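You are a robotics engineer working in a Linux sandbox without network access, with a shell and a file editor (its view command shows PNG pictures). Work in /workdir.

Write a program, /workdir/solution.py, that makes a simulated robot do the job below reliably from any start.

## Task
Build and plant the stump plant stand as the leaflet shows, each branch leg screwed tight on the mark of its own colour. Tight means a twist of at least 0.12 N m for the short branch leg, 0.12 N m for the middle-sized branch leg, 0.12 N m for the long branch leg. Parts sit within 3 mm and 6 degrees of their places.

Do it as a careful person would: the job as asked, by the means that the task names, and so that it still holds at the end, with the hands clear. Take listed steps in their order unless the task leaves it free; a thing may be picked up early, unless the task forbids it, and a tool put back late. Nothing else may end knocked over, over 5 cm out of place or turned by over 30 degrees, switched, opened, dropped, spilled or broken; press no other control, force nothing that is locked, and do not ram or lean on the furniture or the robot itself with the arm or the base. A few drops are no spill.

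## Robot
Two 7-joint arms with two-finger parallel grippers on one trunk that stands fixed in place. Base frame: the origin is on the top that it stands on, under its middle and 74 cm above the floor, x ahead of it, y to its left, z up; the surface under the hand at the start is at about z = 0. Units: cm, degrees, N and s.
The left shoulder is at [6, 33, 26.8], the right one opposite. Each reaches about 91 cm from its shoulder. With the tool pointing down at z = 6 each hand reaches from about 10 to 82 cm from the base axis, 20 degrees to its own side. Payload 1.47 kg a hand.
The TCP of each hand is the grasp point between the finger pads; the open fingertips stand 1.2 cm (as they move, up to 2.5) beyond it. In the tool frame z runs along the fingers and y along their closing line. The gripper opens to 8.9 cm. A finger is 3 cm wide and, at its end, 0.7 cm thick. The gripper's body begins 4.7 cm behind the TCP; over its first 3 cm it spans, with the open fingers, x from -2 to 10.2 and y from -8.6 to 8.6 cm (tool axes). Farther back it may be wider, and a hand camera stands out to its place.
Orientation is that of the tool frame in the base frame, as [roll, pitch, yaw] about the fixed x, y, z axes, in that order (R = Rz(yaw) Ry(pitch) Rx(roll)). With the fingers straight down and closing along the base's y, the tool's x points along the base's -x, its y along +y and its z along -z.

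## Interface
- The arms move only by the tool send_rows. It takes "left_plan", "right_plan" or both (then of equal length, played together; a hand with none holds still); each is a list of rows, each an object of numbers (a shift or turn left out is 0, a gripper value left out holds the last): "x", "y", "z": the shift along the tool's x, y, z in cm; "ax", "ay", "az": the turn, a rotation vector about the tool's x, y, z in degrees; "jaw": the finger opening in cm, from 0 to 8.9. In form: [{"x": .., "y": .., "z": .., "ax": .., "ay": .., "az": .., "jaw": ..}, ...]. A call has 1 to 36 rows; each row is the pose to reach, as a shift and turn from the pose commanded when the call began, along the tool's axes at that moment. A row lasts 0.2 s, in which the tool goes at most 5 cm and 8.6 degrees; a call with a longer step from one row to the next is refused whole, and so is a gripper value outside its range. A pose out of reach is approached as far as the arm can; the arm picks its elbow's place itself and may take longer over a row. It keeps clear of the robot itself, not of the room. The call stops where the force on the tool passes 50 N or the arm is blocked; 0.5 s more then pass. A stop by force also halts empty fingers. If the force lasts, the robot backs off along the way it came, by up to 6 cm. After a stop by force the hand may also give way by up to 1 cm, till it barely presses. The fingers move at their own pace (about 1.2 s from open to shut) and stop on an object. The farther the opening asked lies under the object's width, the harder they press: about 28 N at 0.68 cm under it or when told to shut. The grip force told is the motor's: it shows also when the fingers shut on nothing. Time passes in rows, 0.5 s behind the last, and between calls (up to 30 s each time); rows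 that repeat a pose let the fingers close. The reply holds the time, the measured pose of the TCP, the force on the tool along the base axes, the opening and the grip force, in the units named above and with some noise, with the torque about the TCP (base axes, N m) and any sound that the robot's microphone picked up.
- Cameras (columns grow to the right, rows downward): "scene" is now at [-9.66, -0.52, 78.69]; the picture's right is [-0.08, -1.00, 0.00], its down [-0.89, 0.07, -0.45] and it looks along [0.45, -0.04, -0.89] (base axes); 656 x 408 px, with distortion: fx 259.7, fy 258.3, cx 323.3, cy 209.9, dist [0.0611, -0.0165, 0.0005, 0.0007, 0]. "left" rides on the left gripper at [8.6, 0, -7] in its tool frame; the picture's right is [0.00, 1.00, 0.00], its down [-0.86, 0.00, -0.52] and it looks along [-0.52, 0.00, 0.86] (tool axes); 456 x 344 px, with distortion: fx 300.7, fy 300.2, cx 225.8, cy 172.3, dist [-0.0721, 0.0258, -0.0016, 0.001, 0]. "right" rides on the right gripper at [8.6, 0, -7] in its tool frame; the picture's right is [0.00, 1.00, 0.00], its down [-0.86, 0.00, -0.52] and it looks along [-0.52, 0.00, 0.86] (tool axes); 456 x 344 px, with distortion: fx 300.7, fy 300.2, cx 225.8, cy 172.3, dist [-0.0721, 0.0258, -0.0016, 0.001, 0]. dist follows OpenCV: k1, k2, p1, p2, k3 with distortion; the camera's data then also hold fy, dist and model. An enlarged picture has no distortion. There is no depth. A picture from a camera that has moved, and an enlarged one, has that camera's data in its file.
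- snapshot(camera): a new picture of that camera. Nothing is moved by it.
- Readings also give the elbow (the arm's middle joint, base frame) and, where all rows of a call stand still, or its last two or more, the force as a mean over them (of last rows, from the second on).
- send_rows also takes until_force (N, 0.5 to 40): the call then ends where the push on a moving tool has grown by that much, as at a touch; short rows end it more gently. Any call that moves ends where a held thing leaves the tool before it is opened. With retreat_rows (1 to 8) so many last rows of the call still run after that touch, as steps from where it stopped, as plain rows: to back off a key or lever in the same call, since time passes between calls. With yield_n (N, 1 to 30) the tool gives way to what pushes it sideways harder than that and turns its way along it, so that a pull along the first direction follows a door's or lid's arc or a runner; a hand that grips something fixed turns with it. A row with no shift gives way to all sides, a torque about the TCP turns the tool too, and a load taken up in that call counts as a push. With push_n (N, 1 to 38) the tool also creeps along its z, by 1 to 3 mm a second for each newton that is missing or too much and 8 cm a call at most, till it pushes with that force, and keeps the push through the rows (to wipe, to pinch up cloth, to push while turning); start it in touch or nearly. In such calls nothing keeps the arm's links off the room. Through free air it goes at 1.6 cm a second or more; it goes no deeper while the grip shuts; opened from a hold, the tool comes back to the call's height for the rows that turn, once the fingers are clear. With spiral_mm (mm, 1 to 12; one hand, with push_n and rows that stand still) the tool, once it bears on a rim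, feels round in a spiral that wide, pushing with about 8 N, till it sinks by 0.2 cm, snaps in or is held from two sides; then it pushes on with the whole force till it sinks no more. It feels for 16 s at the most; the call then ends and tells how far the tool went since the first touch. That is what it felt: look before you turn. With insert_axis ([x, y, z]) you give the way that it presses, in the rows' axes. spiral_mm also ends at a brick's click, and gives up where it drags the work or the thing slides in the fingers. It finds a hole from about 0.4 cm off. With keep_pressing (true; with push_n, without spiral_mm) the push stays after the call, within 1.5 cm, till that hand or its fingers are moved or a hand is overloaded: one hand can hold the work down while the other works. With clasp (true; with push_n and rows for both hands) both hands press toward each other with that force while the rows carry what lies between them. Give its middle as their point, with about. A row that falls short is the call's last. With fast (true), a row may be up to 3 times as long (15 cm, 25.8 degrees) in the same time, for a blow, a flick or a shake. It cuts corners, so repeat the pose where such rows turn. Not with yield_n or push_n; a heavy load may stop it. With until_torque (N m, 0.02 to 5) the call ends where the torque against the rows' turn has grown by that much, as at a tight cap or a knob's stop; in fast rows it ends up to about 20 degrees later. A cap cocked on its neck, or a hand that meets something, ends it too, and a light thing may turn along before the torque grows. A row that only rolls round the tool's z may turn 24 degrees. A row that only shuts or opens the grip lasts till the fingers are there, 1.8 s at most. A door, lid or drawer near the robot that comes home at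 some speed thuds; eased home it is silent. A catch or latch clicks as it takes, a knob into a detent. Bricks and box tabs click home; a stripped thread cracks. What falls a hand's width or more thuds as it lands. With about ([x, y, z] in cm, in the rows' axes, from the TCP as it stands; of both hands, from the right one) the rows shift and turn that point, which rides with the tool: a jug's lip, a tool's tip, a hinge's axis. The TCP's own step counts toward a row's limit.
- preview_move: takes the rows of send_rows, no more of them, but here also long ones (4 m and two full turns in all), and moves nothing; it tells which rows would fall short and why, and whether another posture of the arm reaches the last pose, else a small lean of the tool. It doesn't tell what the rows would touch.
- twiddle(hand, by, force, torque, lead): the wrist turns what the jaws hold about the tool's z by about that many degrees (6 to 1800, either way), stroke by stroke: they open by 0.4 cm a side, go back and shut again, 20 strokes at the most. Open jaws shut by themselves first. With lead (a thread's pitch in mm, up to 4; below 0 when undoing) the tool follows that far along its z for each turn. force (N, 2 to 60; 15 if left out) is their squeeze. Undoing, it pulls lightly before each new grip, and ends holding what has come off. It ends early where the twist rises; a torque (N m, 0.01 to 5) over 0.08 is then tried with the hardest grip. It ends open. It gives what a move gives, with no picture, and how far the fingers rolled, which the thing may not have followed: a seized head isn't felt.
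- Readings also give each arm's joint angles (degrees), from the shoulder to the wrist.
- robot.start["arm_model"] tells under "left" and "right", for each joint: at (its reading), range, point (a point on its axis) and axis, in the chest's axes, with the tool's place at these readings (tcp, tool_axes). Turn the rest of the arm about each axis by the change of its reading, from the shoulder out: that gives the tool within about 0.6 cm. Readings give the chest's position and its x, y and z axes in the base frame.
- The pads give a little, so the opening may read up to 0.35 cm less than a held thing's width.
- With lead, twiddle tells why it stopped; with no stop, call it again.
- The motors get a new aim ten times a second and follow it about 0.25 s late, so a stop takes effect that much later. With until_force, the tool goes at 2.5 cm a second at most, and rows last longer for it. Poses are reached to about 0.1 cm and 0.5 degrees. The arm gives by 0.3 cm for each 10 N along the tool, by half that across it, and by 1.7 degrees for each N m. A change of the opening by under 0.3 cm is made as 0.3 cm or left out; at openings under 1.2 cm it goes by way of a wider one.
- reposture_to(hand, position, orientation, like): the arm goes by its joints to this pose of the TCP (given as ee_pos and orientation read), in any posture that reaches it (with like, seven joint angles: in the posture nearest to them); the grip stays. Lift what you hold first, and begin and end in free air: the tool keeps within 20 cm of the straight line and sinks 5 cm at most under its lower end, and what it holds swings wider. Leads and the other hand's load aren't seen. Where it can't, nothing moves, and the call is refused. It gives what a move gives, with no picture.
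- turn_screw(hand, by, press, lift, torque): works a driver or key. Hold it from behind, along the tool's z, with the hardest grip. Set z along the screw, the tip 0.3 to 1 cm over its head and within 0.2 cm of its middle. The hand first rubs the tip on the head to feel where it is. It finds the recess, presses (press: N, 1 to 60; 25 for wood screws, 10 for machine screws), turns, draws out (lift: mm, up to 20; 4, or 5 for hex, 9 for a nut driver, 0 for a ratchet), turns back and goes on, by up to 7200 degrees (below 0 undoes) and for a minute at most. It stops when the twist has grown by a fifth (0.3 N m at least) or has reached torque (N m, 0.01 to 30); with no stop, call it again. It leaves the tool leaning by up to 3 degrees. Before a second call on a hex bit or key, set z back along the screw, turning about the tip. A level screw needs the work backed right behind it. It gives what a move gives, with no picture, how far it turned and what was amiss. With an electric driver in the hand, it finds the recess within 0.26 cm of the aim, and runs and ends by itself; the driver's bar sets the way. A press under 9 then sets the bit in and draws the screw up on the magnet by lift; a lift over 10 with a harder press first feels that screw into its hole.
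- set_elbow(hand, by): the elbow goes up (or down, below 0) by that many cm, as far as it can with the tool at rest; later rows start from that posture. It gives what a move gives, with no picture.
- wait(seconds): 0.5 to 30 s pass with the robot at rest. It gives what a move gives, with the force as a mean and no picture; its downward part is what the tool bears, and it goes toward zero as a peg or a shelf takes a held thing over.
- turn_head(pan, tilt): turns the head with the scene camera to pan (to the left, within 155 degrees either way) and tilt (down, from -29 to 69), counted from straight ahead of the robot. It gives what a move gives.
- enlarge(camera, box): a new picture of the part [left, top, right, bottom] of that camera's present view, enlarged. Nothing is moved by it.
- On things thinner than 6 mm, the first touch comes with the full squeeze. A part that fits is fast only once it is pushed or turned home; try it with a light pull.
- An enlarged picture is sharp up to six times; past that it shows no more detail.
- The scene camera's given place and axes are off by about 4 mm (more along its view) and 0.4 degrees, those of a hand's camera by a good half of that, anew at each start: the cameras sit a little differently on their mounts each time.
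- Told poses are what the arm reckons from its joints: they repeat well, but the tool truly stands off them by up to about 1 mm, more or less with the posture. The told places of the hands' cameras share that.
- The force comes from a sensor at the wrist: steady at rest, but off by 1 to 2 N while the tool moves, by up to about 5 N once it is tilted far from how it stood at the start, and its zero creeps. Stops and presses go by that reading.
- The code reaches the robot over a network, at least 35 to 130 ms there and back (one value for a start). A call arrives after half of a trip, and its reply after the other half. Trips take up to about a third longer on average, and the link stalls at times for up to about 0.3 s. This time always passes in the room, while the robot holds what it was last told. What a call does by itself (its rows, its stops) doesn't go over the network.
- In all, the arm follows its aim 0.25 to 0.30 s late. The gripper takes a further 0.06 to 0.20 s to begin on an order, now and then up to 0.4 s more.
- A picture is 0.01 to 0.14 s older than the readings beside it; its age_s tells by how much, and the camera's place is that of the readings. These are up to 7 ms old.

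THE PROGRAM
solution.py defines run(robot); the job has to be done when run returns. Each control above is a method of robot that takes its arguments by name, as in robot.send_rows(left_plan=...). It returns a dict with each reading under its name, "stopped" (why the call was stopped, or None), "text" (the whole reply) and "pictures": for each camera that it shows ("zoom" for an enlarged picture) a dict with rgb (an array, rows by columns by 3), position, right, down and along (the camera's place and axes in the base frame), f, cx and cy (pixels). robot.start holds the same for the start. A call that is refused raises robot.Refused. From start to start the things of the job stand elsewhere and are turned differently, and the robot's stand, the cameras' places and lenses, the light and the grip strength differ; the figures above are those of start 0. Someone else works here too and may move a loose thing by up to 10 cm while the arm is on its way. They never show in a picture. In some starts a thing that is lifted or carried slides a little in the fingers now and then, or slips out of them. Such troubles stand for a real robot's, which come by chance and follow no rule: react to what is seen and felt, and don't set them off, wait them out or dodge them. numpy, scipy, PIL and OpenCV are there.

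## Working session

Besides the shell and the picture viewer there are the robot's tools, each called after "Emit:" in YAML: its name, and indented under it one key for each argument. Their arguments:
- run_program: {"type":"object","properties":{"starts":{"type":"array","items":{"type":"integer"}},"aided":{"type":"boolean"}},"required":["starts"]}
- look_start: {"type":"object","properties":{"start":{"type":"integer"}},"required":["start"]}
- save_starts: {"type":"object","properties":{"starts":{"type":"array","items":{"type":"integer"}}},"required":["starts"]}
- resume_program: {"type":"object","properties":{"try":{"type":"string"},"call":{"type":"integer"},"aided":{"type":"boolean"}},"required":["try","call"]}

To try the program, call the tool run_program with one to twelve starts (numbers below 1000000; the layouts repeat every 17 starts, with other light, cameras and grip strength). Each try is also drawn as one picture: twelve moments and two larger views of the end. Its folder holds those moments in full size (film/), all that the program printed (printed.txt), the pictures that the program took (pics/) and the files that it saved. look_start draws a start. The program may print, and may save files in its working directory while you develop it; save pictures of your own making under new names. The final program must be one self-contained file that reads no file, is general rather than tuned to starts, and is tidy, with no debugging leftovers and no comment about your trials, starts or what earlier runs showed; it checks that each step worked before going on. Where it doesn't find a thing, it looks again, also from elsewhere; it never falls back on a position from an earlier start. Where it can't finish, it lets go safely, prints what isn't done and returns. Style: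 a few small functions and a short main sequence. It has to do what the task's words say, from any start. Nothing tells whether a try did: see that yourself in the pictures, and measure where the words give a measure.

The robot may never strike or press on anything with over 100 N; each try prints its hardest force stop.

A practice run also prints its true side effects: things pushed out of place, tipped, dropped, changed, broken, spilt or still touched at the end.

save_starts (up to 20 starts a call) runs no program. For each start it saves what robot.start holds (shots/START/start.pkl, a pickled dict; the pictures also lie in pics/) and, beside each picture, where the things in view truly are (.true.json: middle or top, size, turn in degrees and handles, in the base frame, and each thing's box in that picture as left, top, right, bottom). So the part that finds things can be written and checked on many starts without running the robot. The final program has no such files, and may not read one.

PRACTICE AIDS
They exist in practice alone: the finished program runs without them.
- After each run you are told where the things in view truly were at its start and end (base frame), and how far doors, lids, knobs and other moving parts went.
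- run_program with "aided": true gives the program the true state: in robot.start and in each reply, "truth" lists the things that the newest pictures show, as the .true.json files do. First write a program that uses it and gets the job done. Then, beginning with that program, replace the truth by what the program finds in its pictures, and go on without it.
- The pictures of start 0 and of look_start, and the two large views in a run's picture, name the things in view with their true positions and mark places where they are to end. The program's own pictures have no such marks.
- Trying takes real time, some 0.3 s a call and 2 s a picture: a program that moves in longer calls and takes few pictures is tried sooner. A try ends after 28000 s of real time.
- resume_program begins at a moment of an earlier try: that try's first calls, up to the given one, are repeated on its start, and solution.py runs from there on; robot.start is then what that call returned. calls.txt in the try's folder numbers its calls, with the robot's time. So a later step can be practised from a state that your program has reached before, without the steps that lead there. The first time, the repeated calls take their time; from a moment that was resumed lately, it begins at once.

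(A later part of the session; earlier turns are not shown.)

View /workdir/runs/033_start96/film.png

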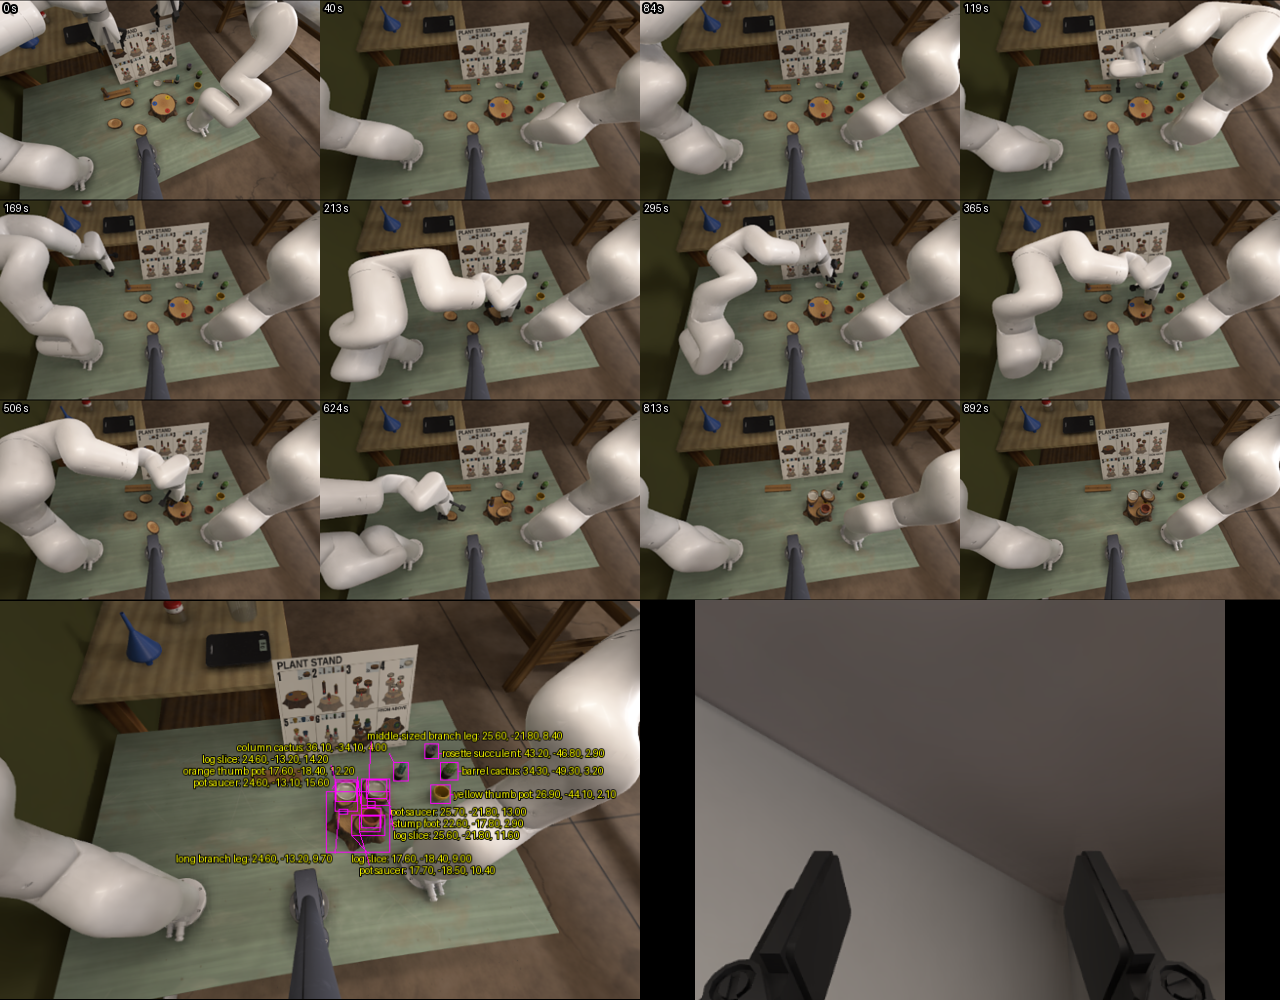

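```bash
cd /workdir; ls; wc -l src/*.py; cat src/c_vision.py
```

```text
__pycache__
data
dev
pics
runs
shots
solution.py
src
start0
   77 src/a_head.py
  153 src/b_shapes.py
   30 src/c_colours.py
  261 src/c_vision.py
  123 src/d_arm.py
  313 src/e_scene.py
  282 src/f_robot.py
  744 src/g_task.py
 1983 total

# ---------------------------------------------------------------- pictures

class Picture:
    """An undistorted picture with its camera's pose and, for each pixel, the odds of each colour."""

    def __init__(self, data, mount=np.eye(4)):
        self.rgb = cv2.GaussianBlur(data['rgb'].astype(np.float32), (0, 0), 0.7)
        self.size = np.array(self.rgb.shape[1::-1])
        self.pose = frame_of_axes(data['position'], [data['right'], data['down'], data['along']]) @ mount
        self.focus, self.centre = data['f'], np.array([data['cx'], data['cy']])
        self.depth = np.full(self.rgb.shape[:2], np.inf, np.float32)
        self.open = np.isinf(self.depth)
        self.odds = None

    def project(self, points):
        local = placed(inv(self.pose), points)
        return self.focus * local[..., :2] / local[..., 2:].clip(1) + self.centre

    def scale(self, points):
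        """Pixels to the cm at these points."""
        return self.focus / placed(inv(self.pose), points)[..., 2].clip(1)

    def error(self, point):
        """How far off a place that is measured in this picture may be: more from afar and at a flat angle."""
        sight = self.pose[:3, 3] - point
        return sight @ sight / max(sight[2], 1) / 80

    def at_height(self, pixels, z):
        slope = (pixels - self.centre) / self.focus
        rays = np.concatenate([slope, np.ones_like(slope[..., :1])], -1) @ self.pose[:3, :3].T
        return self.pose[:3, 3] + rays * (z - self.pose[2, 3]) / rays[..., 2:].clip(None, -0.05)

    def read(self, layer, pixels):
        """The values of a layer at these pixels, 0 outside the picture."""
        x, y = np.moveaxis(np.rint(pixels).astype(int), -1, 0)
        inside = (x >= 0) & (y >= 0) & (x < self.size[0]) & (y < self.size[1])
        return layer[y.clip(0, self.size[1] - 1), x.clip(0, self.size[0] - 1)] * inside

    def shown(self, thing):
        """The share of a thing that is in the picture with nothing known in front of it."""
        return np.mean(self.read(self.depth > self.focus / self.scale(thing.middle()), self.project(thing.points())))

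    def hull(self, points):
        return cv2.convexHull(self.project(points).clip(-9000, 9000).astype(np.int32))

    def area(self, points):
        """The mask of what the hull of these points covers."""
        return cv2.fillConvexPoly(np.zeros(self.open.shape, np.uint8), self.hull(points), 1)

    def hide(self, clusters):
        """Leave out what the hulls of these clusters of points cover, and note how far away they are."""
        depths = [placed(inv(self.pose), points)[:, 2].min() for points in clusters]
        for k in np.argsort(depths)[::-1]:
            if depths[k] > 1:
                cv2.fillConvexPoly(self.depth, self.hull(clusters[k]), depths[k])
        self.open = np.isinf(self.depth)

    def near(self, thing, margin):
        """The part of the picture that shows a thing and a margin round it, open but for what stands in front."""
        pixels, scale = self.project(thing.points()), self.scale(thing.middle())
        low = np.clip(pixels.min(0) - margin * scale - 8, 0, self.size - 2).astype(int)
        high = np.clip(pixels.max(0) + margin * scale + 8, low + 2, self.size).astype(int)
        box, part = np.s_[low[1]:high[1], low[0]:high[0]], copy.copy(self)
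        part.rgb, part.depth, part.size, part.centre = self.rgb[box], self.depth[box], high - low, self.centre - low
        part.open = part.depth > self.focus / scale
        part.odds = {colour: np.float32(layer[box]) for colour, layer in self.odds.items()}
        return part

    def sort_colours(self, table_colour):
        """Work out the odds, strip by strip and in half precision so that large pictures take little memory."""
        self.odds = defaultdict(lambda: np.zeros(self.open.shape, np.float16))
        for top in range(0, len(self.rgb), 32):
            for colour, odds in colour_odds(self.rgb[top:top + 32], table_colour).items():
                self.odds[colour][top:top + 32] = odds


def stitch(whole, tiles, zoom):
    """A finer picture from a whole view and enlarged parts of it, each brought to the whole view's exposure."""
    rgb = cv2.resize(whole['rgb'], None, fx=zoom, fy=zoom)
    focus, centre = whole['f'] * zoom, (np.array([whole['cx'], whole['cy']]) + 0.5) * zoom - 0.5
    for tile in tiles:
        ratio = focus / tile['f']
        warp = np.c_[np.eye(2) * ratio, centre - ratio * np.array([tile['cx'], tile['cy']])]
        fine = cv2.warpAffine(tile['rgb'], warp, rgb.shape[1::-1])
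        inside = cv2.erode(fine.any(2).astype(np.uint8), np.ones((5, 5))) > 0
        rgb[inside] = (fine[inside] * (rgb[inside].mean(0) / fine[inside].mean(0))).clip(0, 255)
    return dict(whole, rgb=rgb, f=focus, cx=centre[0], cy=centre[1])


def tones(rgb, table_colour):
    """Brightness and two hues, as logarithms against the table's colour."""
    red, green, blue = np.moveaxis(np.log(rgb / np.float32(table_colour) + np.float32(0.1)), -1, 0)
    return np.stack([(red + green + blue) / 3, red - green, blue - green], -1)


def colour_odds(rgb, table_colour):
    """For each colour, the odds that a pixel is of it."""
    tone, odds = tones(rgb, table_colour).reshape(-1, 3), defaultdict(int)
    for colour, mean, spread in COLOURS:
        whiten = np.zeros((3, 3), np.float32)
        whiten[np.tril_indices(3)] = spread
        off = (tone - np.float32(mean)) @ whiten
        odds[colour] += np.prod(whiten.diagonal()) * (1 + np.einsum('ij,ij->i', off, off) / 9) ** -6
    total = sum(odds.values()) + 1
    odds = {colour: (odds[colour] / total).reshape(rgb.shape[:2]) for colour in odds}
    return dict(odds, plank=odds['wood'] + 0.7 * odds['bark'], grit=odds['grey'] + 0.8 * odds['soil'])


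def facing(points, picture):
    """Which faces of a loft are turned towards the camera."""
    onward = np.roll(points, -1, 1)
    normals = np.cross(onward[:-1] - points[1:], onward[1:] - points[:-1])
    return np.einsum('ijk,ijk->ij', normals, picture.pose[:3, 3] - points[:-1]) > 1e-9


def draw(things, picture):
    """Numbers each pixel by the band of the things that it should show; gives the bands' colours too."""
    colours, quads, numbers, heights = ['table'], [], [], []
    for thing in things:
        for solid, points in zip(thing.solids, thing.lofts()):
            row, side = np.nonzero(facing(points, picture))
            corners = row[:, None] + [0, 0, 1, 1], (side[:, None] + [0, 1, 1, 0]) % SIDES
            quads.append(picture.project(points)[corners])
            heights.append(points[..., 2][corners].mean(1))
            numbers.append(solid.band[row] + len(colours))
            colours += solid.colours
    quads, numbers = np.rint(np.vstack(quads).clip(-9000, 9000) * 16).astype(np.int32), np.hstack(numbers).tolist()
    bands = np.zeros(picture.open.shape, np.uint16)
    for k in np.argsort(np.hstack(heights)):
        cv2.fillConvexPoly(bands, quads[k], numbers[k], shift=4)
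    return bands, np.array(colours)


def spread_out(pixels, count):
    return pixels[np.random.default_rng(0).permutation(len(pixels))[:count]]


def match(thing, picture, reach):
    """Slides a thing up to reach to where the picture's colours agree best with it: its score and pose there."""
    middle, picture = thing.middle(), picture.near(thing, reach + 0.5)
    scale = picture.scale(middle)
    bands, colours = draw([thing], picture)
    left, top, width, height = cv2.boundingRect((bands > 0).astype(np.uint8))
    if not set(colours[np.unique(bands)[1:]]) & set(picture.odds):
        return 0, thing.pose
    rim = int(0.5 * scale) + 1
    bands = np.pad(bands[top:top + height, left:left + width], rim)
    around = cv2.dilate(bands, np.ones((2 * rim + 1,) * 2)) * (bands == 0)
    steps = np.linspace(-reach, reach, 2 * int(np.clip(reach / 0.2, 4, 11)) + 1) * scale
    shifts = np.array(list(itertools.product(steps, steps)))
    agree, seen, spill, whole = 0, 0, 0, 0
    for colour in sorted(set(colours[np.unique(bands)[1:]]) & set(picture.odds)):
        inside, outside = (np.argwhere((colours == colour)[layer])[:, ::-1] + (left - rim, top - rim)
                           for layer in (bands, around))
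        weight = np.sqrt(len(inside))
        spots = spread_out(inside, 60) + shifts[:, None]
        free = picture.read(picture.open, spots)
        agree = agree + weight * (picture.read(picture.odds[colour], spots) * free).mean(1)
        seen, whole = seen + weight * free.mean(1), whole + weight
        if len(outside):
            spots = spread_out(outside, 40) + shifts[:, None]
            spilt = picture.read(picture.odds[colour], spots) * picture.read(picture.open, spots)
            spill = spill + spilt.mean(1) * len(outside) / np.count_nonzero(around)
    scores = agree / np.maximum(seen, 0.75 * whole) - 0.5 * spill
    best = np.argmax(scores - 0.01 * norm(shifts, axis=1) / scale)
    spot = picture.at_height(picture.project(middle) + shifts[best], middle[2])
    return scores[best], frame(spot - middle) @ thing.pose


def outline(thing, others, picture):
    """Points on the edges that a thing should show, the edges' normals in the picture, and the colours either side."""
    bands, colours = draw([thing, *others], picture)
    starts, ends, owners, first = [], [], [], 1
    for solid, points in zip(thing.solids, thing.lofts()):
        front, number = facing(points, picture), solid.band + first
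        shown = np.pad(front * number[:, None], ((1, 1), (0, 0)))
        row, side = np.nonzero((shown[:-1] != shown[1:]) & (np.diff(np.r_[0, number, 0]) != 0)[:, None])
        starts.append(points[row, side])
        ends.append(points[row, (side + 1) % SIDES])
        owners.append(np.c_[shown[row, side], shown[row + 1, side]])
        row, side = np.nonzero(front != np.roll(front, 1, 1))
        starts.append(points[row, side])
        ends.append(points[row + 1, side])
        owners.append(np.c_[number[row], number[row]])
        first += len(solid.colours)
    starts, ends, owners = np.vstack(starts), np.vstack(ends), np.vstack(owners)
    points = (starts + ends) / 2
    along = picture.project(ends) - picture.project(starts)
    length = norm(along, axis=1)
    normals = along[:, ::-1] * (1, -1) / length[:, None].clip(1e-6)
    probes = picture.project(points)[:, None] + np.array([-1.6, 1.6])[:, None] * normals[:, None]
    sides = picture.read(bands, probes)
    own = ((sides[:, :, None] == owners[:, None]) & (owners[:, None] > 0)).any((1, 2))
    keep = own & (sides[:, 0] != sides[:, 1]) & picture.read(picture.open, probes).all(1) & (length > 0.3)
    keep &= (colours[sides] != 'rough').all(1)
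    return points[keep], normals[keep], colours[sides[keep]]


def edge_strengths(picture, pixels, normals, colours, offsets):
    """How much each place along each normal looks like the edge between the two colours."""
    lines = pixels[:, None] + offsets[:, None] * normals[:, None]
    strands = [(lines + side * normals[:, None, ::-1] * (1, -1)).astype(np.float32) for side in (-1.2, 0, 1.2)]

    def across(layer):
        return np.mean([cv2.remap(layer, strand, None, cv2.INTER_LINEAR, borderMode=cv2.BORDER_REPLICATE)
                        for strand in strands], 0)

    shade = across(np.sqrt(picture.rgb))
    strength = norm(np.gradient(shade, offsets, axis=1), axis=2)
    change = np.zeros_like(strength)
    for colour in set(colours.flat) & set(picture.odds):
        odds = np.pad(across(picture.odds[colour]), ((0, 0), (4, 4)), 'edge')
        change += (odds[:, 8:] - odds[:, :-8]) * np.diff((colours == colour).astype(int))
    return strength * (0.5 + change.clip(-0.4, 1.5) * 0.7)


Fit = namedtuple('Fit', 'pose share mount')


def fit(thing, others, pictures, slack, axes=np.eye(4), reach=0.35):
    """Lays a thing's outline on the edges in the pictures.

    The slack holds how far it may be off along and about three axes through its middle and, with six more numbers,
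    how far the camera may be off on its mount. The share is that of the outline which found an edge.
    """
    pivot = frame(thing.middle(), twist(axes)[3:])
    pictures = [picture.near(thing, 2 * reach) for picture in pictures]
    slack, moved = np.pad(np.array(slack, float), (0, 12 - len(slack))), np.zeros(12)

    def seeming(by, camera):
        return camera @ inv(camera @ frame(by[6:9], by[9:])) @ pivot @ frame(by[:3], by[3:6]) @ inv(pivot)

    for span in np.array([1, 0.5]) * reach * max(picture.scale(thing.middle()) for picture in pictures):
        span, parts = np.clip(span, 3, 40), []
        offsets = np.arange(-np.ceil(span) - 2, np.ceil(span) + 2.1, 0.5)
        for picture in pictures:
            points, normals, colours = outline(thing.at(seeming(moved, picture.pose) @ thing.pose), others, picture)
            if len(points) > 11:
                pixels = picture.project(points)
                slopes = [((picture.project(placed(seeming(by, picture.pose), points)) - pixels) * normals).sum(1) * 100
                          for by in np.diag(slack) / 100]
                trust = np.where((colours == 'bark').any(1), 0.6, 1) * min(1, 100 / len(points))
                parts.append((np.transpose(slopes), trust, edge_strengths(picture, pixels, normals, colours, offsets)))
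        if not parts:
            return Fit(thing.pose, 0, np.eye(4))
        step, share = snap(*map(np.concatenate, zip(*parts)), offsets, moved / slack.clip(1e-9))
        moved = moved + step * slack
    return Fit(pivot @ frame(moved[:3], moved[3:6]) @ inv(pivot) @ thing.pose, share, frame(moved[6:9], moved[9:]))


def snap(slopes, trust, strength, offsets, spent):
    """The step that draws outline points to the strongest edges near them, first widely and then closely."""
    peaks = strength.clip(0, 1) * (strength >= np.maximum(np.roll(strength, 1, 1), np.roll(strength, -1, 1)))
    step = np.zeros_like(spent)
    for blur in np.geomspace(offsets[-1] - 2, 0.8, 8):
        votes = peaks * np.exp(-0.5 * ((offsets - (slopes @ step)[:, None]) / blur) ** 2)
        near = strength ** 2 * (np.abs(offsets - offsets[votes.argmax(1), None]) < 1.1) + 1e-9
        weighted = slopes.T * trust * votes.max(1).clip(0, 0.5)
        step = np.linalg.solve(weighted @ slopes + np.eye(len(step)), weighted @ (near @ offsets / near.sum(1)) - spent)
    return step, np.mean(votes.max(1) > 0.08)
```

```bash
cd /workdir; cat src/e_scene.py; cat /tmp/mem.py
```

```text
# ---------------------------------------------------------------- what is where

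# The kinds that a patch of each colour may belong to, and about how wide that patch is.
PATCHES = [
    ('wood', 3, ['stump', 'strip', 'slice']), ('red', 2, ['orange pot']), ('blue', 2, ['blue pot']),
    ('yellow', 2, ['yellow pot']), ('purple', 1.4, ['rosette']), ('green', 1.4, ['barrel cactus']),
    ('teal', 1.4, ['column cactus']), ('bark', 1.2, ['long leg', 'middle leg', 'short leg']), ('grey', 2.4, ['saucer']),
    ('soil', 2, ['rosette'])]
STOCK = {kind: 3 if kind in ('slice', 'saucer') else 1 for _, _, kinds in PATCHES for kind in kinds}
# The leans at which a kind may rest, and the yaws that look different while it stands.
LEANS = {'slice': [0, 90], 'saucer': [0, 180],
         'rosette': [0, 80, 180], 'barrel cactus': [0, 80, 98], 'column cactus': [0, 80, 99],
         'orange pot': [0, 180, 76], 'blue pot': [0, 180, 76], 'yellow pot': [0, 180, 76],
         'long leg': [0, 90, 180], 'middle leg': [0, 90, 180], 'short leg': [0, 90, 180]}
YAWS = {'stump': range(0, 360, 15), 'strip': range(0, 180, 15), 'slice': range(0, 180, 20)}
LIKELY, CERTAIN = 0.3, 0.5


def aslant(thing):
    """Whether a thing's axis is off the vertical."""
    return 8 < lean(thing.pose) < 172


def alike(one, other):
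    """Whether two sightings can only be of the same thing."""
    return one.kind == other.kind and (STOCK[one.kind] == 1 or norm((one.middle() - other.middle()) * (1, 1, 2)) < 2)


def resting(thing, spot, leaning, yaw):
    """The thing with its middle over a spot and its lowest point at that spot's height."""
    thing = thing.at(spin(yaw) @ frame(turn=(leaning, 0, 0)))
    return thing.at(frame(spot - (*thing.middle()[:2], thing.bottom())) @ thing.pose)


def best_match(things, picture, reach):
    score, pose = max((match(thing, picture, reach) for thing in things), key=lambda found: found[0])
    return score, things[0].at(pose)


def track(thing, picture, reach, others=()):
    """The thing where it shows near its pose, with a trust that colours and edges both have to earn."""
    _, thing = best_match([thing], picture, reach)
    angles = (0, -7, 7, -14, 14) if aslant(thing) or thing.kind in YAWS else (0,)
    score, thing = best_match([thing.turned((0, 0, angle)) for angle in angles], picture, 0.6)
    found = fit(thing, others, [picture], (0.3, 0.3, 0, 0, 0, 4 * (len(angles) > 1)))
    thing.pose, thing.trust = found.pose, score * found.share
    thing.error = picture.error(thing.middle()) / max(picture.shown(thing), 0.1) ** 2
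    return thing


def propped(thing, picture, others):
    """The thing in the pose that shows best if it may lean any way."""
    found = []
    for angle in range(0, 360, 60):
        guess = track(thing.turned(placed(spin(angle), (20, 0, 0))), picture, 1)
        for reach in (0.7, 0.35):
            guess.pose = fit(guess, others, [picture], (0.5, 0.5, 0.7, 8, 8, 8), reach=reach).pose
        found.append(track(guess, picture, 0.2, others))
    return max(found, key=lambda thing: thing.trust + min(thing.bottom() + 0.4, 0))


def hole_shade(thing, picture):
    """How bright the darkest spot in the middle of a slice's upper face is against the wood round it."""
    face = placed(thing.pose, (0, 0, 1 + np.sign(thing.pose[2, 2])))
    pixel, scale = picture.project(face), picture.scale(face)
    shade = cv2.GaussianBlur(picture.rgb.mean(2), (0, 0), 0.2 * scale)
    grid = np.mgrid[-1:1.1:0.2, -1:1.1:0.2].reshape(2, -1).T * scale
    return picture.read(shade, pixel + 0.5 * grid).min() / (np.median(picture.read(shade, pixel + 1.3 * grid)) + 1)


def patches(picture, colour, width, region):
    """Yields the middles of a colour's patches in a region, which the caller may shrink meanwhile."""
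    width = int(width * picture.scale(picture.at_height(picture.size / 2, 0))) + 1
    odds = np.float32(picture.odds[colour]) * picture.open
    for _ in range(16):
        heat = cv2.blur(cv2.blur(odds * region, (width, width)), (width, width))
        _, peak, _, pixel = cv2.minMaxLoc(heat)
        if peak < 0.35:
            return
        yield np.array(pixel)
        cv2.circle(region, pixel, width, 0, -1)


def table_outline(pictures):
    """The pose of the table top's middle and its half sizes."""
    points = []
    for picture in pictures:
        green = cv2.blur(np.float32(picture.odds['table']) * picture.open, (5, 5)) > 0.5
        _, labels, stats, _ = cv2.connectedComponentsWithStats(cv2.morphologyEx(
            green.astype(np.uint8), cv2.MORPH_OPEN, np.ones((7, 7))))
        points.append(picture.at_height(np.argwhere(labels == 1 + stats[1:, 4].argmax())[:, ::-1], 0))
    centre, size, yaw = cv2.minAreaRect(np.vstack(points)[:, :2].astype(np.float32))
    return frame((*centre, 0), (0, 0, yaw)), np.array(size) / 2


def find_leaflet(picture, region):
    """The leaflet, placed so that its front covers the most paper and the least else."""
    paper = cv2.morphologyEx(np.float32(picture.odds['grey']), cv2.MORPH_CLOSE, np.ones((9, 9)))
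    worth = (paper - 0.5) * picture.open
    pixel = np.array(cv2.minMaxLoc(cv2.blur(worth * region, (45, 45)))[3])
    spot, front = picture.at_height(pixel, 13), Thing('leaflet', np.eye(4)).lofts()[0][[0, -1], 4::8]
    front = front.reshape(-1, 3)

    def loss(place):
        return -(worth * picture.area(placed(frame((*place[:2], 0), (0, 0, place[2])), front))).sum()

    away = heading(spot - picture.pose[:3, 3]) - 90
    starts = [np.r_[placed(spin(yaw), (0, 2, 0))[:2] + spot[:2], yaw] for yaw in away + np.arange(-90, 91, 45)]
    best = min((minimize(loss, start, method='Nelder-Mead',
                         options={'initial_simplex': start + np.diag([6, 6, 15, 0])[:, :3], 'xatol': 0.3, 'fatol': 20})
                for start in starts), key=lambda result: result.fun)
    leaflet = Thing('leaflet', frame((*best.x[:2], 0), (0, 0, best.x[2])))
    return leaflet.at(fit(leaflet, [], [picture], (1, 1, 0, 0, 0, 3), reach=1.5).pose)


class Scene:
    """The table, the furniture, the loose things and the stand, as last seen."""

    def __init__(self):
        self.furniture, self.loose = [Thing('post', np.eye(4))], []
        self.table, self.half = frame((28, 0, 0)), np.array([18, 25])
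        self.stump, self.mounted, self.tight = None, {}, set()
        self.unseen, self.focus, self.lost = np.zeros((0, 3)), None, set()

    def furnish(self, pictures):
        """Find the table and the leaflet, and keep the room beyond the table's end and back out of bounds."""
        table, half = table_outline(pictures)
        self.table, self.half = table, half
        leaflet = find_leaflet(pictures[-1], pictures[-1].area(self.corners(6)))
        quarters = round(heading((inv(table) @ leaflet.pose)[:, 0]) / 90)
        self.table, self.half = table @ spin(90 * quarters), np.roll(half, quarters)
        self.furniture[1:] = [leaflet, Thing('wall', self.table @ frame((0.8 - self.half[0], 0, 0))),
                              Thing('bench', self.table @ frame((0, self.half[1], 0)))]

    def follow_leaflet(self, picture):
        """Take over the leaflet's pose from an overview if someone has shifted it."""
        leaflet = find_leaflet(picture, picture.area(self.corners(6)))
        if 1.5 < norm(leaflet.points() - self.furniture[1].points(), axis=1).max() < 25:
            self.furniture[1] = leaflet

    def corners(self, height, inset=0):
        cube = np.array(list(itertools.product((-1, 1), (-1, 1), (0, 1))))
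        return placed(self.table, cube * (*self.half - inset, height))

    def inland(self, points):
        """How far points are from the table's edge."""
        return (self.half - np.abs(placed(inv(self.table), points)[..., :2])).min(-1)

    def part(self, mark, layer):
        """A mounted part with its pose in the base frame."""
        return self.mounted[mark, layer].at(self.stump.pose @ self.mounted[mark, layer].pose)

    def top(self, mark):
        """The highest layer over a mark, or -1 if it is bare."""
        return sum(other == mark for other, _ in self.mounted) - 1

    def built(self):
        return [self.stump, *(self.part(*place) for place in self.mounted)] if self.stump else []

    def stand(self, but=None):
        """The stump and the parts on it as one thing."""
        stand = self.stump.at(self.stump.pose)
        for place in self.mounted.keys() - {but}:
            stand.join(self.part(*place))
        return stand

    def things(self, but=None):
        return [thing for thing in self.loose if thing is not but] + self.built()

    def missing(self, kind):
        return sum(thing.kind == kind for thing in self.things()) < STOCK[kind]

    def spots(self, step, inset):
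        """A grid of spots on the table."""
        spots = placed(self.table, np.mgrid[-100:100:step, -100:100:step, :1].reshape(3, -1).T)
        return spots[self.inland(spots) > inset]

    def lose(self, thing):
        """Note that a thing is no longer where it was, and that the table round there wants another look."""
        spots = self.spots(3, 2)
        self.loose = [other for other in self.loose if other is not thing]
        self.focus = thing.middle() * (1, 1, 0)
        self.unseen = np.vstack([self.unseen, spots[norm(spots - self.focus, axis=1) < 14]])
        self.lost.add(thing.kind)

    def table_colour(self, picture):
        """The middle colour of the table where it should be bare, or None if too little of it shows."""
        pixels = np.mgrid[4:picture.size[0]:8, 4:picture.size[1]:8].reshape(2, -1).T
        bare = picture.open.copy()
        for thing in self.things():
            bare[picture.area(thing.points()) > 0] = False
        pixels = pixels[picture.read(bare, pixels) & (self.inland(picture.at_height(pixels, 0)) > 1)]
        return np.median(picture.rgb[pixels[:, 1], pixels[:, 0]], 0) if len(pixels) > 100 else None

    def review(self, picture):
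        """Follow the known loose things that a picture shows, and forget those in whose place it shows bare table."""
        for thing in [thing for thing in self.loose if picture.shown(thing) > 0.7]:
            seen, part = track(thing, picture, 1.5), picture.near(thing, 0)
            if seen.trust > max(LIKELY, min(thing.trust, CERTAIN) - 0.1):
                thing.follow(seen)
            elif (part.odds['table'][draw([thing], part)[0] > 0].mean() > 0.55
                  or thing.trust < CERTAIN and seen.error < 1.4 * thing.error):
                self.lose(thing)

    def tick_off(self, picture):
        """Strike the spots of the table that a picture shows in full from those still to be looked at."""
        shown = cv2.erode(picture.open.astype(np.uint8), np.ones((25, 25)), borderValue=0)
        for part in self.built():
            shown[picture.area(part.points()) > 0] = 0
        self.unseen = self.unseen[(picture.read(shown, picture.project(self.unseen)) == 0)
                                  | (picture.scale(self.unseen) < 5)]

    def bases(self):
        return [thing for thing in self.things() if lean(thing.pose) < 8]

    def floors(self, kind, picture, pixel, above):
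        """The heights of what could bear a thing whose middle shows at a pixel and is so far above its lowest point."""
        bases = [(base, base.floor()) for base in self.bases() if base.face < 6]
        bases += [(base, base.floor() - PEG) for base in self.built() if kind == 'slice' and 'leg' in base.kind]
        heights = {height for base, height in bases if base.beside([picture.at_height(pixel, height + above)])[0] < 1.5}
        return {0, STRIP_HEIGHT * ('leg' in kind and self.missing('strip')), *heights} if kind in LEANS else {0}

    def credit(self, thing):
        """The trust in a thing, less for an unusual pose and for one that is sunk into its floor or hovers over it."""
        spots, bottom = thing.middle() + 0.7 * np.vstack([np.eye(3), -np.eye(3)]), thing.bottom()
        raised = [base.floor() * (base.beside(spots) < 0.01) for base in self.bases()]
        floors = np.max([np.zeros(len(spots)), *raised], 0)
        astray = bottom < floors.min() - 0.3 or bottom > floors.max() + 0.3 and not self.missing('strip')
        unusual = int(lean(thing.pose) > 8 and 'leg' not in thing.kind) + int(bottom > 0.3)
        return thing.trust - 0.04 * unusual - 0.15 * astray

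    def recognise(self, kind, picture, pixel):
        """The resting thing of a kind that best explains a patch of the picture."""
        model, found = Thing(kind, np.eye(4)), []
        for leaning in LEANS.get(kind, [0]):
            above = resting(model, np.zeros(3), leaning, 0).middle()[2]
            for floor in self.floors(kind, picture, pixel, above):
                spot = picture.at_height(pixel, floor + above) - (0, 0, above)
                yaws = range(0, 360, 20) if leaning % 180 else YAWS.get(kind, [0])
                score, thing = best_match([resting(model, spot, leaning, yaw) for yaw in yaws], picture,
                                          0.7 * model.radius())
                found.append(track(thing, picture, 1) if score > LIKELY / 2 else thing)
        return max(found, key=self.credit)

    def scrutinise(self, thing, picture):
        """How a thing that is not among the known ones really lies, from a close picture of where it should be."""
        others = [other for other in self.things() if apart(other.pose, thing.pose) < 18]
        guesses = [thing, self.recognise(thing.kind, picture, picture.project(thing.middle()))]
        guesses += [guess.turned((0, 0, 180)) for guess in guesses if aslant(guess)]
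        seen = max((track(guess, picture, 1.5, others) for guess in guesses), key=self.credit)
        if thing.kind in self.lost and gaps(seen.shell()[None], others + self.furniture)[0] < 0.6:
            leaning = propped(seen, picture, others)
            seen = leaning if leaning.trust > seen.trust + 0.06 else seen
        if thing.kind == 'slice' and (hole_shade(seen, picture) < 0.6) == (lean(seen.pose) < 90):
            seen.pose = seen.turned(180 * seen.pose[:3, 0]).pose
        return seen

    def discover(self, picture):
        """Take in the things that a picture shows and that are not known yet."""
        for colour, width, kinds in PATCHES:
            wanted = any(kind in self.lost and self.missing(kind) for kind in kinds)
            if colour == 'soil' and not wanted:
                continue
            region = picture.area(self.corners(0, 2.5) if colour == 'bark' else self.corners(5, 2))
            for thing in self.things():
                explain(region, picture, thing, colour, wanted)
            for pixel in patches(picture, colour, width, region):
                thing = max((self.recognise(kind, picture, pixel) for kind in kinds), key=self.credit)
                if self.admit(thing, picture):
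                    explain(region, picture, thing, colour, wanted)

    def take_in(self, picture):
        self.review(picture)
        self.discover(picture)
        self.tick_off(picture)

    def unmount(self, picture, mark):
        """Count the top part over a mark as loose again, wherever a picture shows it, and give it."""
        part = self.part(mark, self.top(mark))
        self.lost.add(self.mounted.pop((mark, self.top(mark))).kind)
        self.loose.append(part)
        self.take_in(picture)
        return part

    def admit(self, thing, picture):
        """Add a thing if its place is free and it shows well enough, or very well once its kind is complete."""
        rivals = [other.trust for other in self.loose if other.kind == thing.kind]
        trust, share = (LIKELY, 0.35) if self.missing(thing.kind) else (min([0.57, *rivals]) + 0.05, 0.7)
        solid = [other for other in self.things() if 'pot' not in other.kind]
        core = placed(thing.pose, np.outer((0.3, 0.5, 0.7) if 'leg' in thing.kind else [0.5], (0, 0, thing.height)))
        taken = (any(norm(thing.middle() - other.middle()) < 1.2 for other in self.things())
                 or gaps(np.pad(core, ((0, 0), (0, 1))), solid) < -0.4)
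        offshore = self.inland(thing.middle()) < (1 if thing.trust < CERTAIN else -2)
        faint = thing.trust < trust or picture.shown(thing) < share
        if faint or taken or offshore or thing.kind == 'stump' and self.stump:
            return False
        if thing.kind == 'stump':
            self.stump = thing
        else:
            self.loose.append(thing)
        return True


def explain(region, picture, thing, colour, sparingly):
    """Take what a thing covers out of a region: only what has the colour, or all but wood on which things may lie."""
    if placed(inv(picture.pose), thing.middle())[2] > 3:
        bands, colours = draw([thing], picture)
        bare = np.isin(colours, ('wood', 'plank')) & (colour != 'wood') & (thing.kind != 'slice')
        covered = np.isin(colours, (colour, 'plank' * (colour == 'wood'))) if sparingly else ~bare
        rim = int(0.8 * picture.scale(thing.middle())) | 1
        region[cv2.dilate((covered[bands] & (bands > 0)).astype(np.uint8), np.ones((rim, rim))) > 0] = 0
import resource,tracemalloc,sys
def rss():
print('bare',rss())
exec(open('/workdir/dev/lib.py').read())
print('imports',rss())
f=open('/workdir/runs/032_start79/looks.pkl','rb'); st=pickle.load(f); L=[pickle.load(f) for _ in range(5)]
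print('loaded',rss())
tracemalloc.start()
for k in (2,4):
    tracemalloc.reset_peak(); t=time.time()
    c,P,d=restore(st,L[k]); print(k,P.size,'develop',[x>>20 for x in tracemalloc.get_traced_memory()],rss(),round(time.time()-t,2),{v.dtype.name for v in P.odds.values()})
    tracemalloc.reset_peak()
    if k==4:
        t=time.time(); c.scene.take_in(P); print('take_in',[x>>20 for x in tracemalloc.get_traced_memory()],rss(),round(time.time()-t,1),len(c.scene.loose))
        print([(t.kind,round(float(t.trust),3),t.middle().round(2).tolist()) for t in c.scene.loose])
    del P,d
tracemalloc.reset_peak()
th=[t for t in c.scene.loose if t.kind=='short leg'][0]
t=time.time(); p=plan_relay(c,th,c.hands); print('relay',[x>>20 for x in tracemalloc.get_traced_memory()],rss(),round(time.time()-t,1))
tracemalloc.reset_peak()
t=time.time(); p=plan_shove(c.hands[0],th,np.array([30,0,0])); print('shove',[x>>20 for x in tracemalloc.get_traced_memory()],rss(),round(time.time()-t,1))
tracemalloc.reset_peak()
t=time.time(); p=c.hands[0].plan_view(th.middle(),42,range(0,360,30),(-25,0,20)); print('view',[x>>20 for x in tracemalloc.get_traced_memory()],rss(),round(time.time()-t,1))
```

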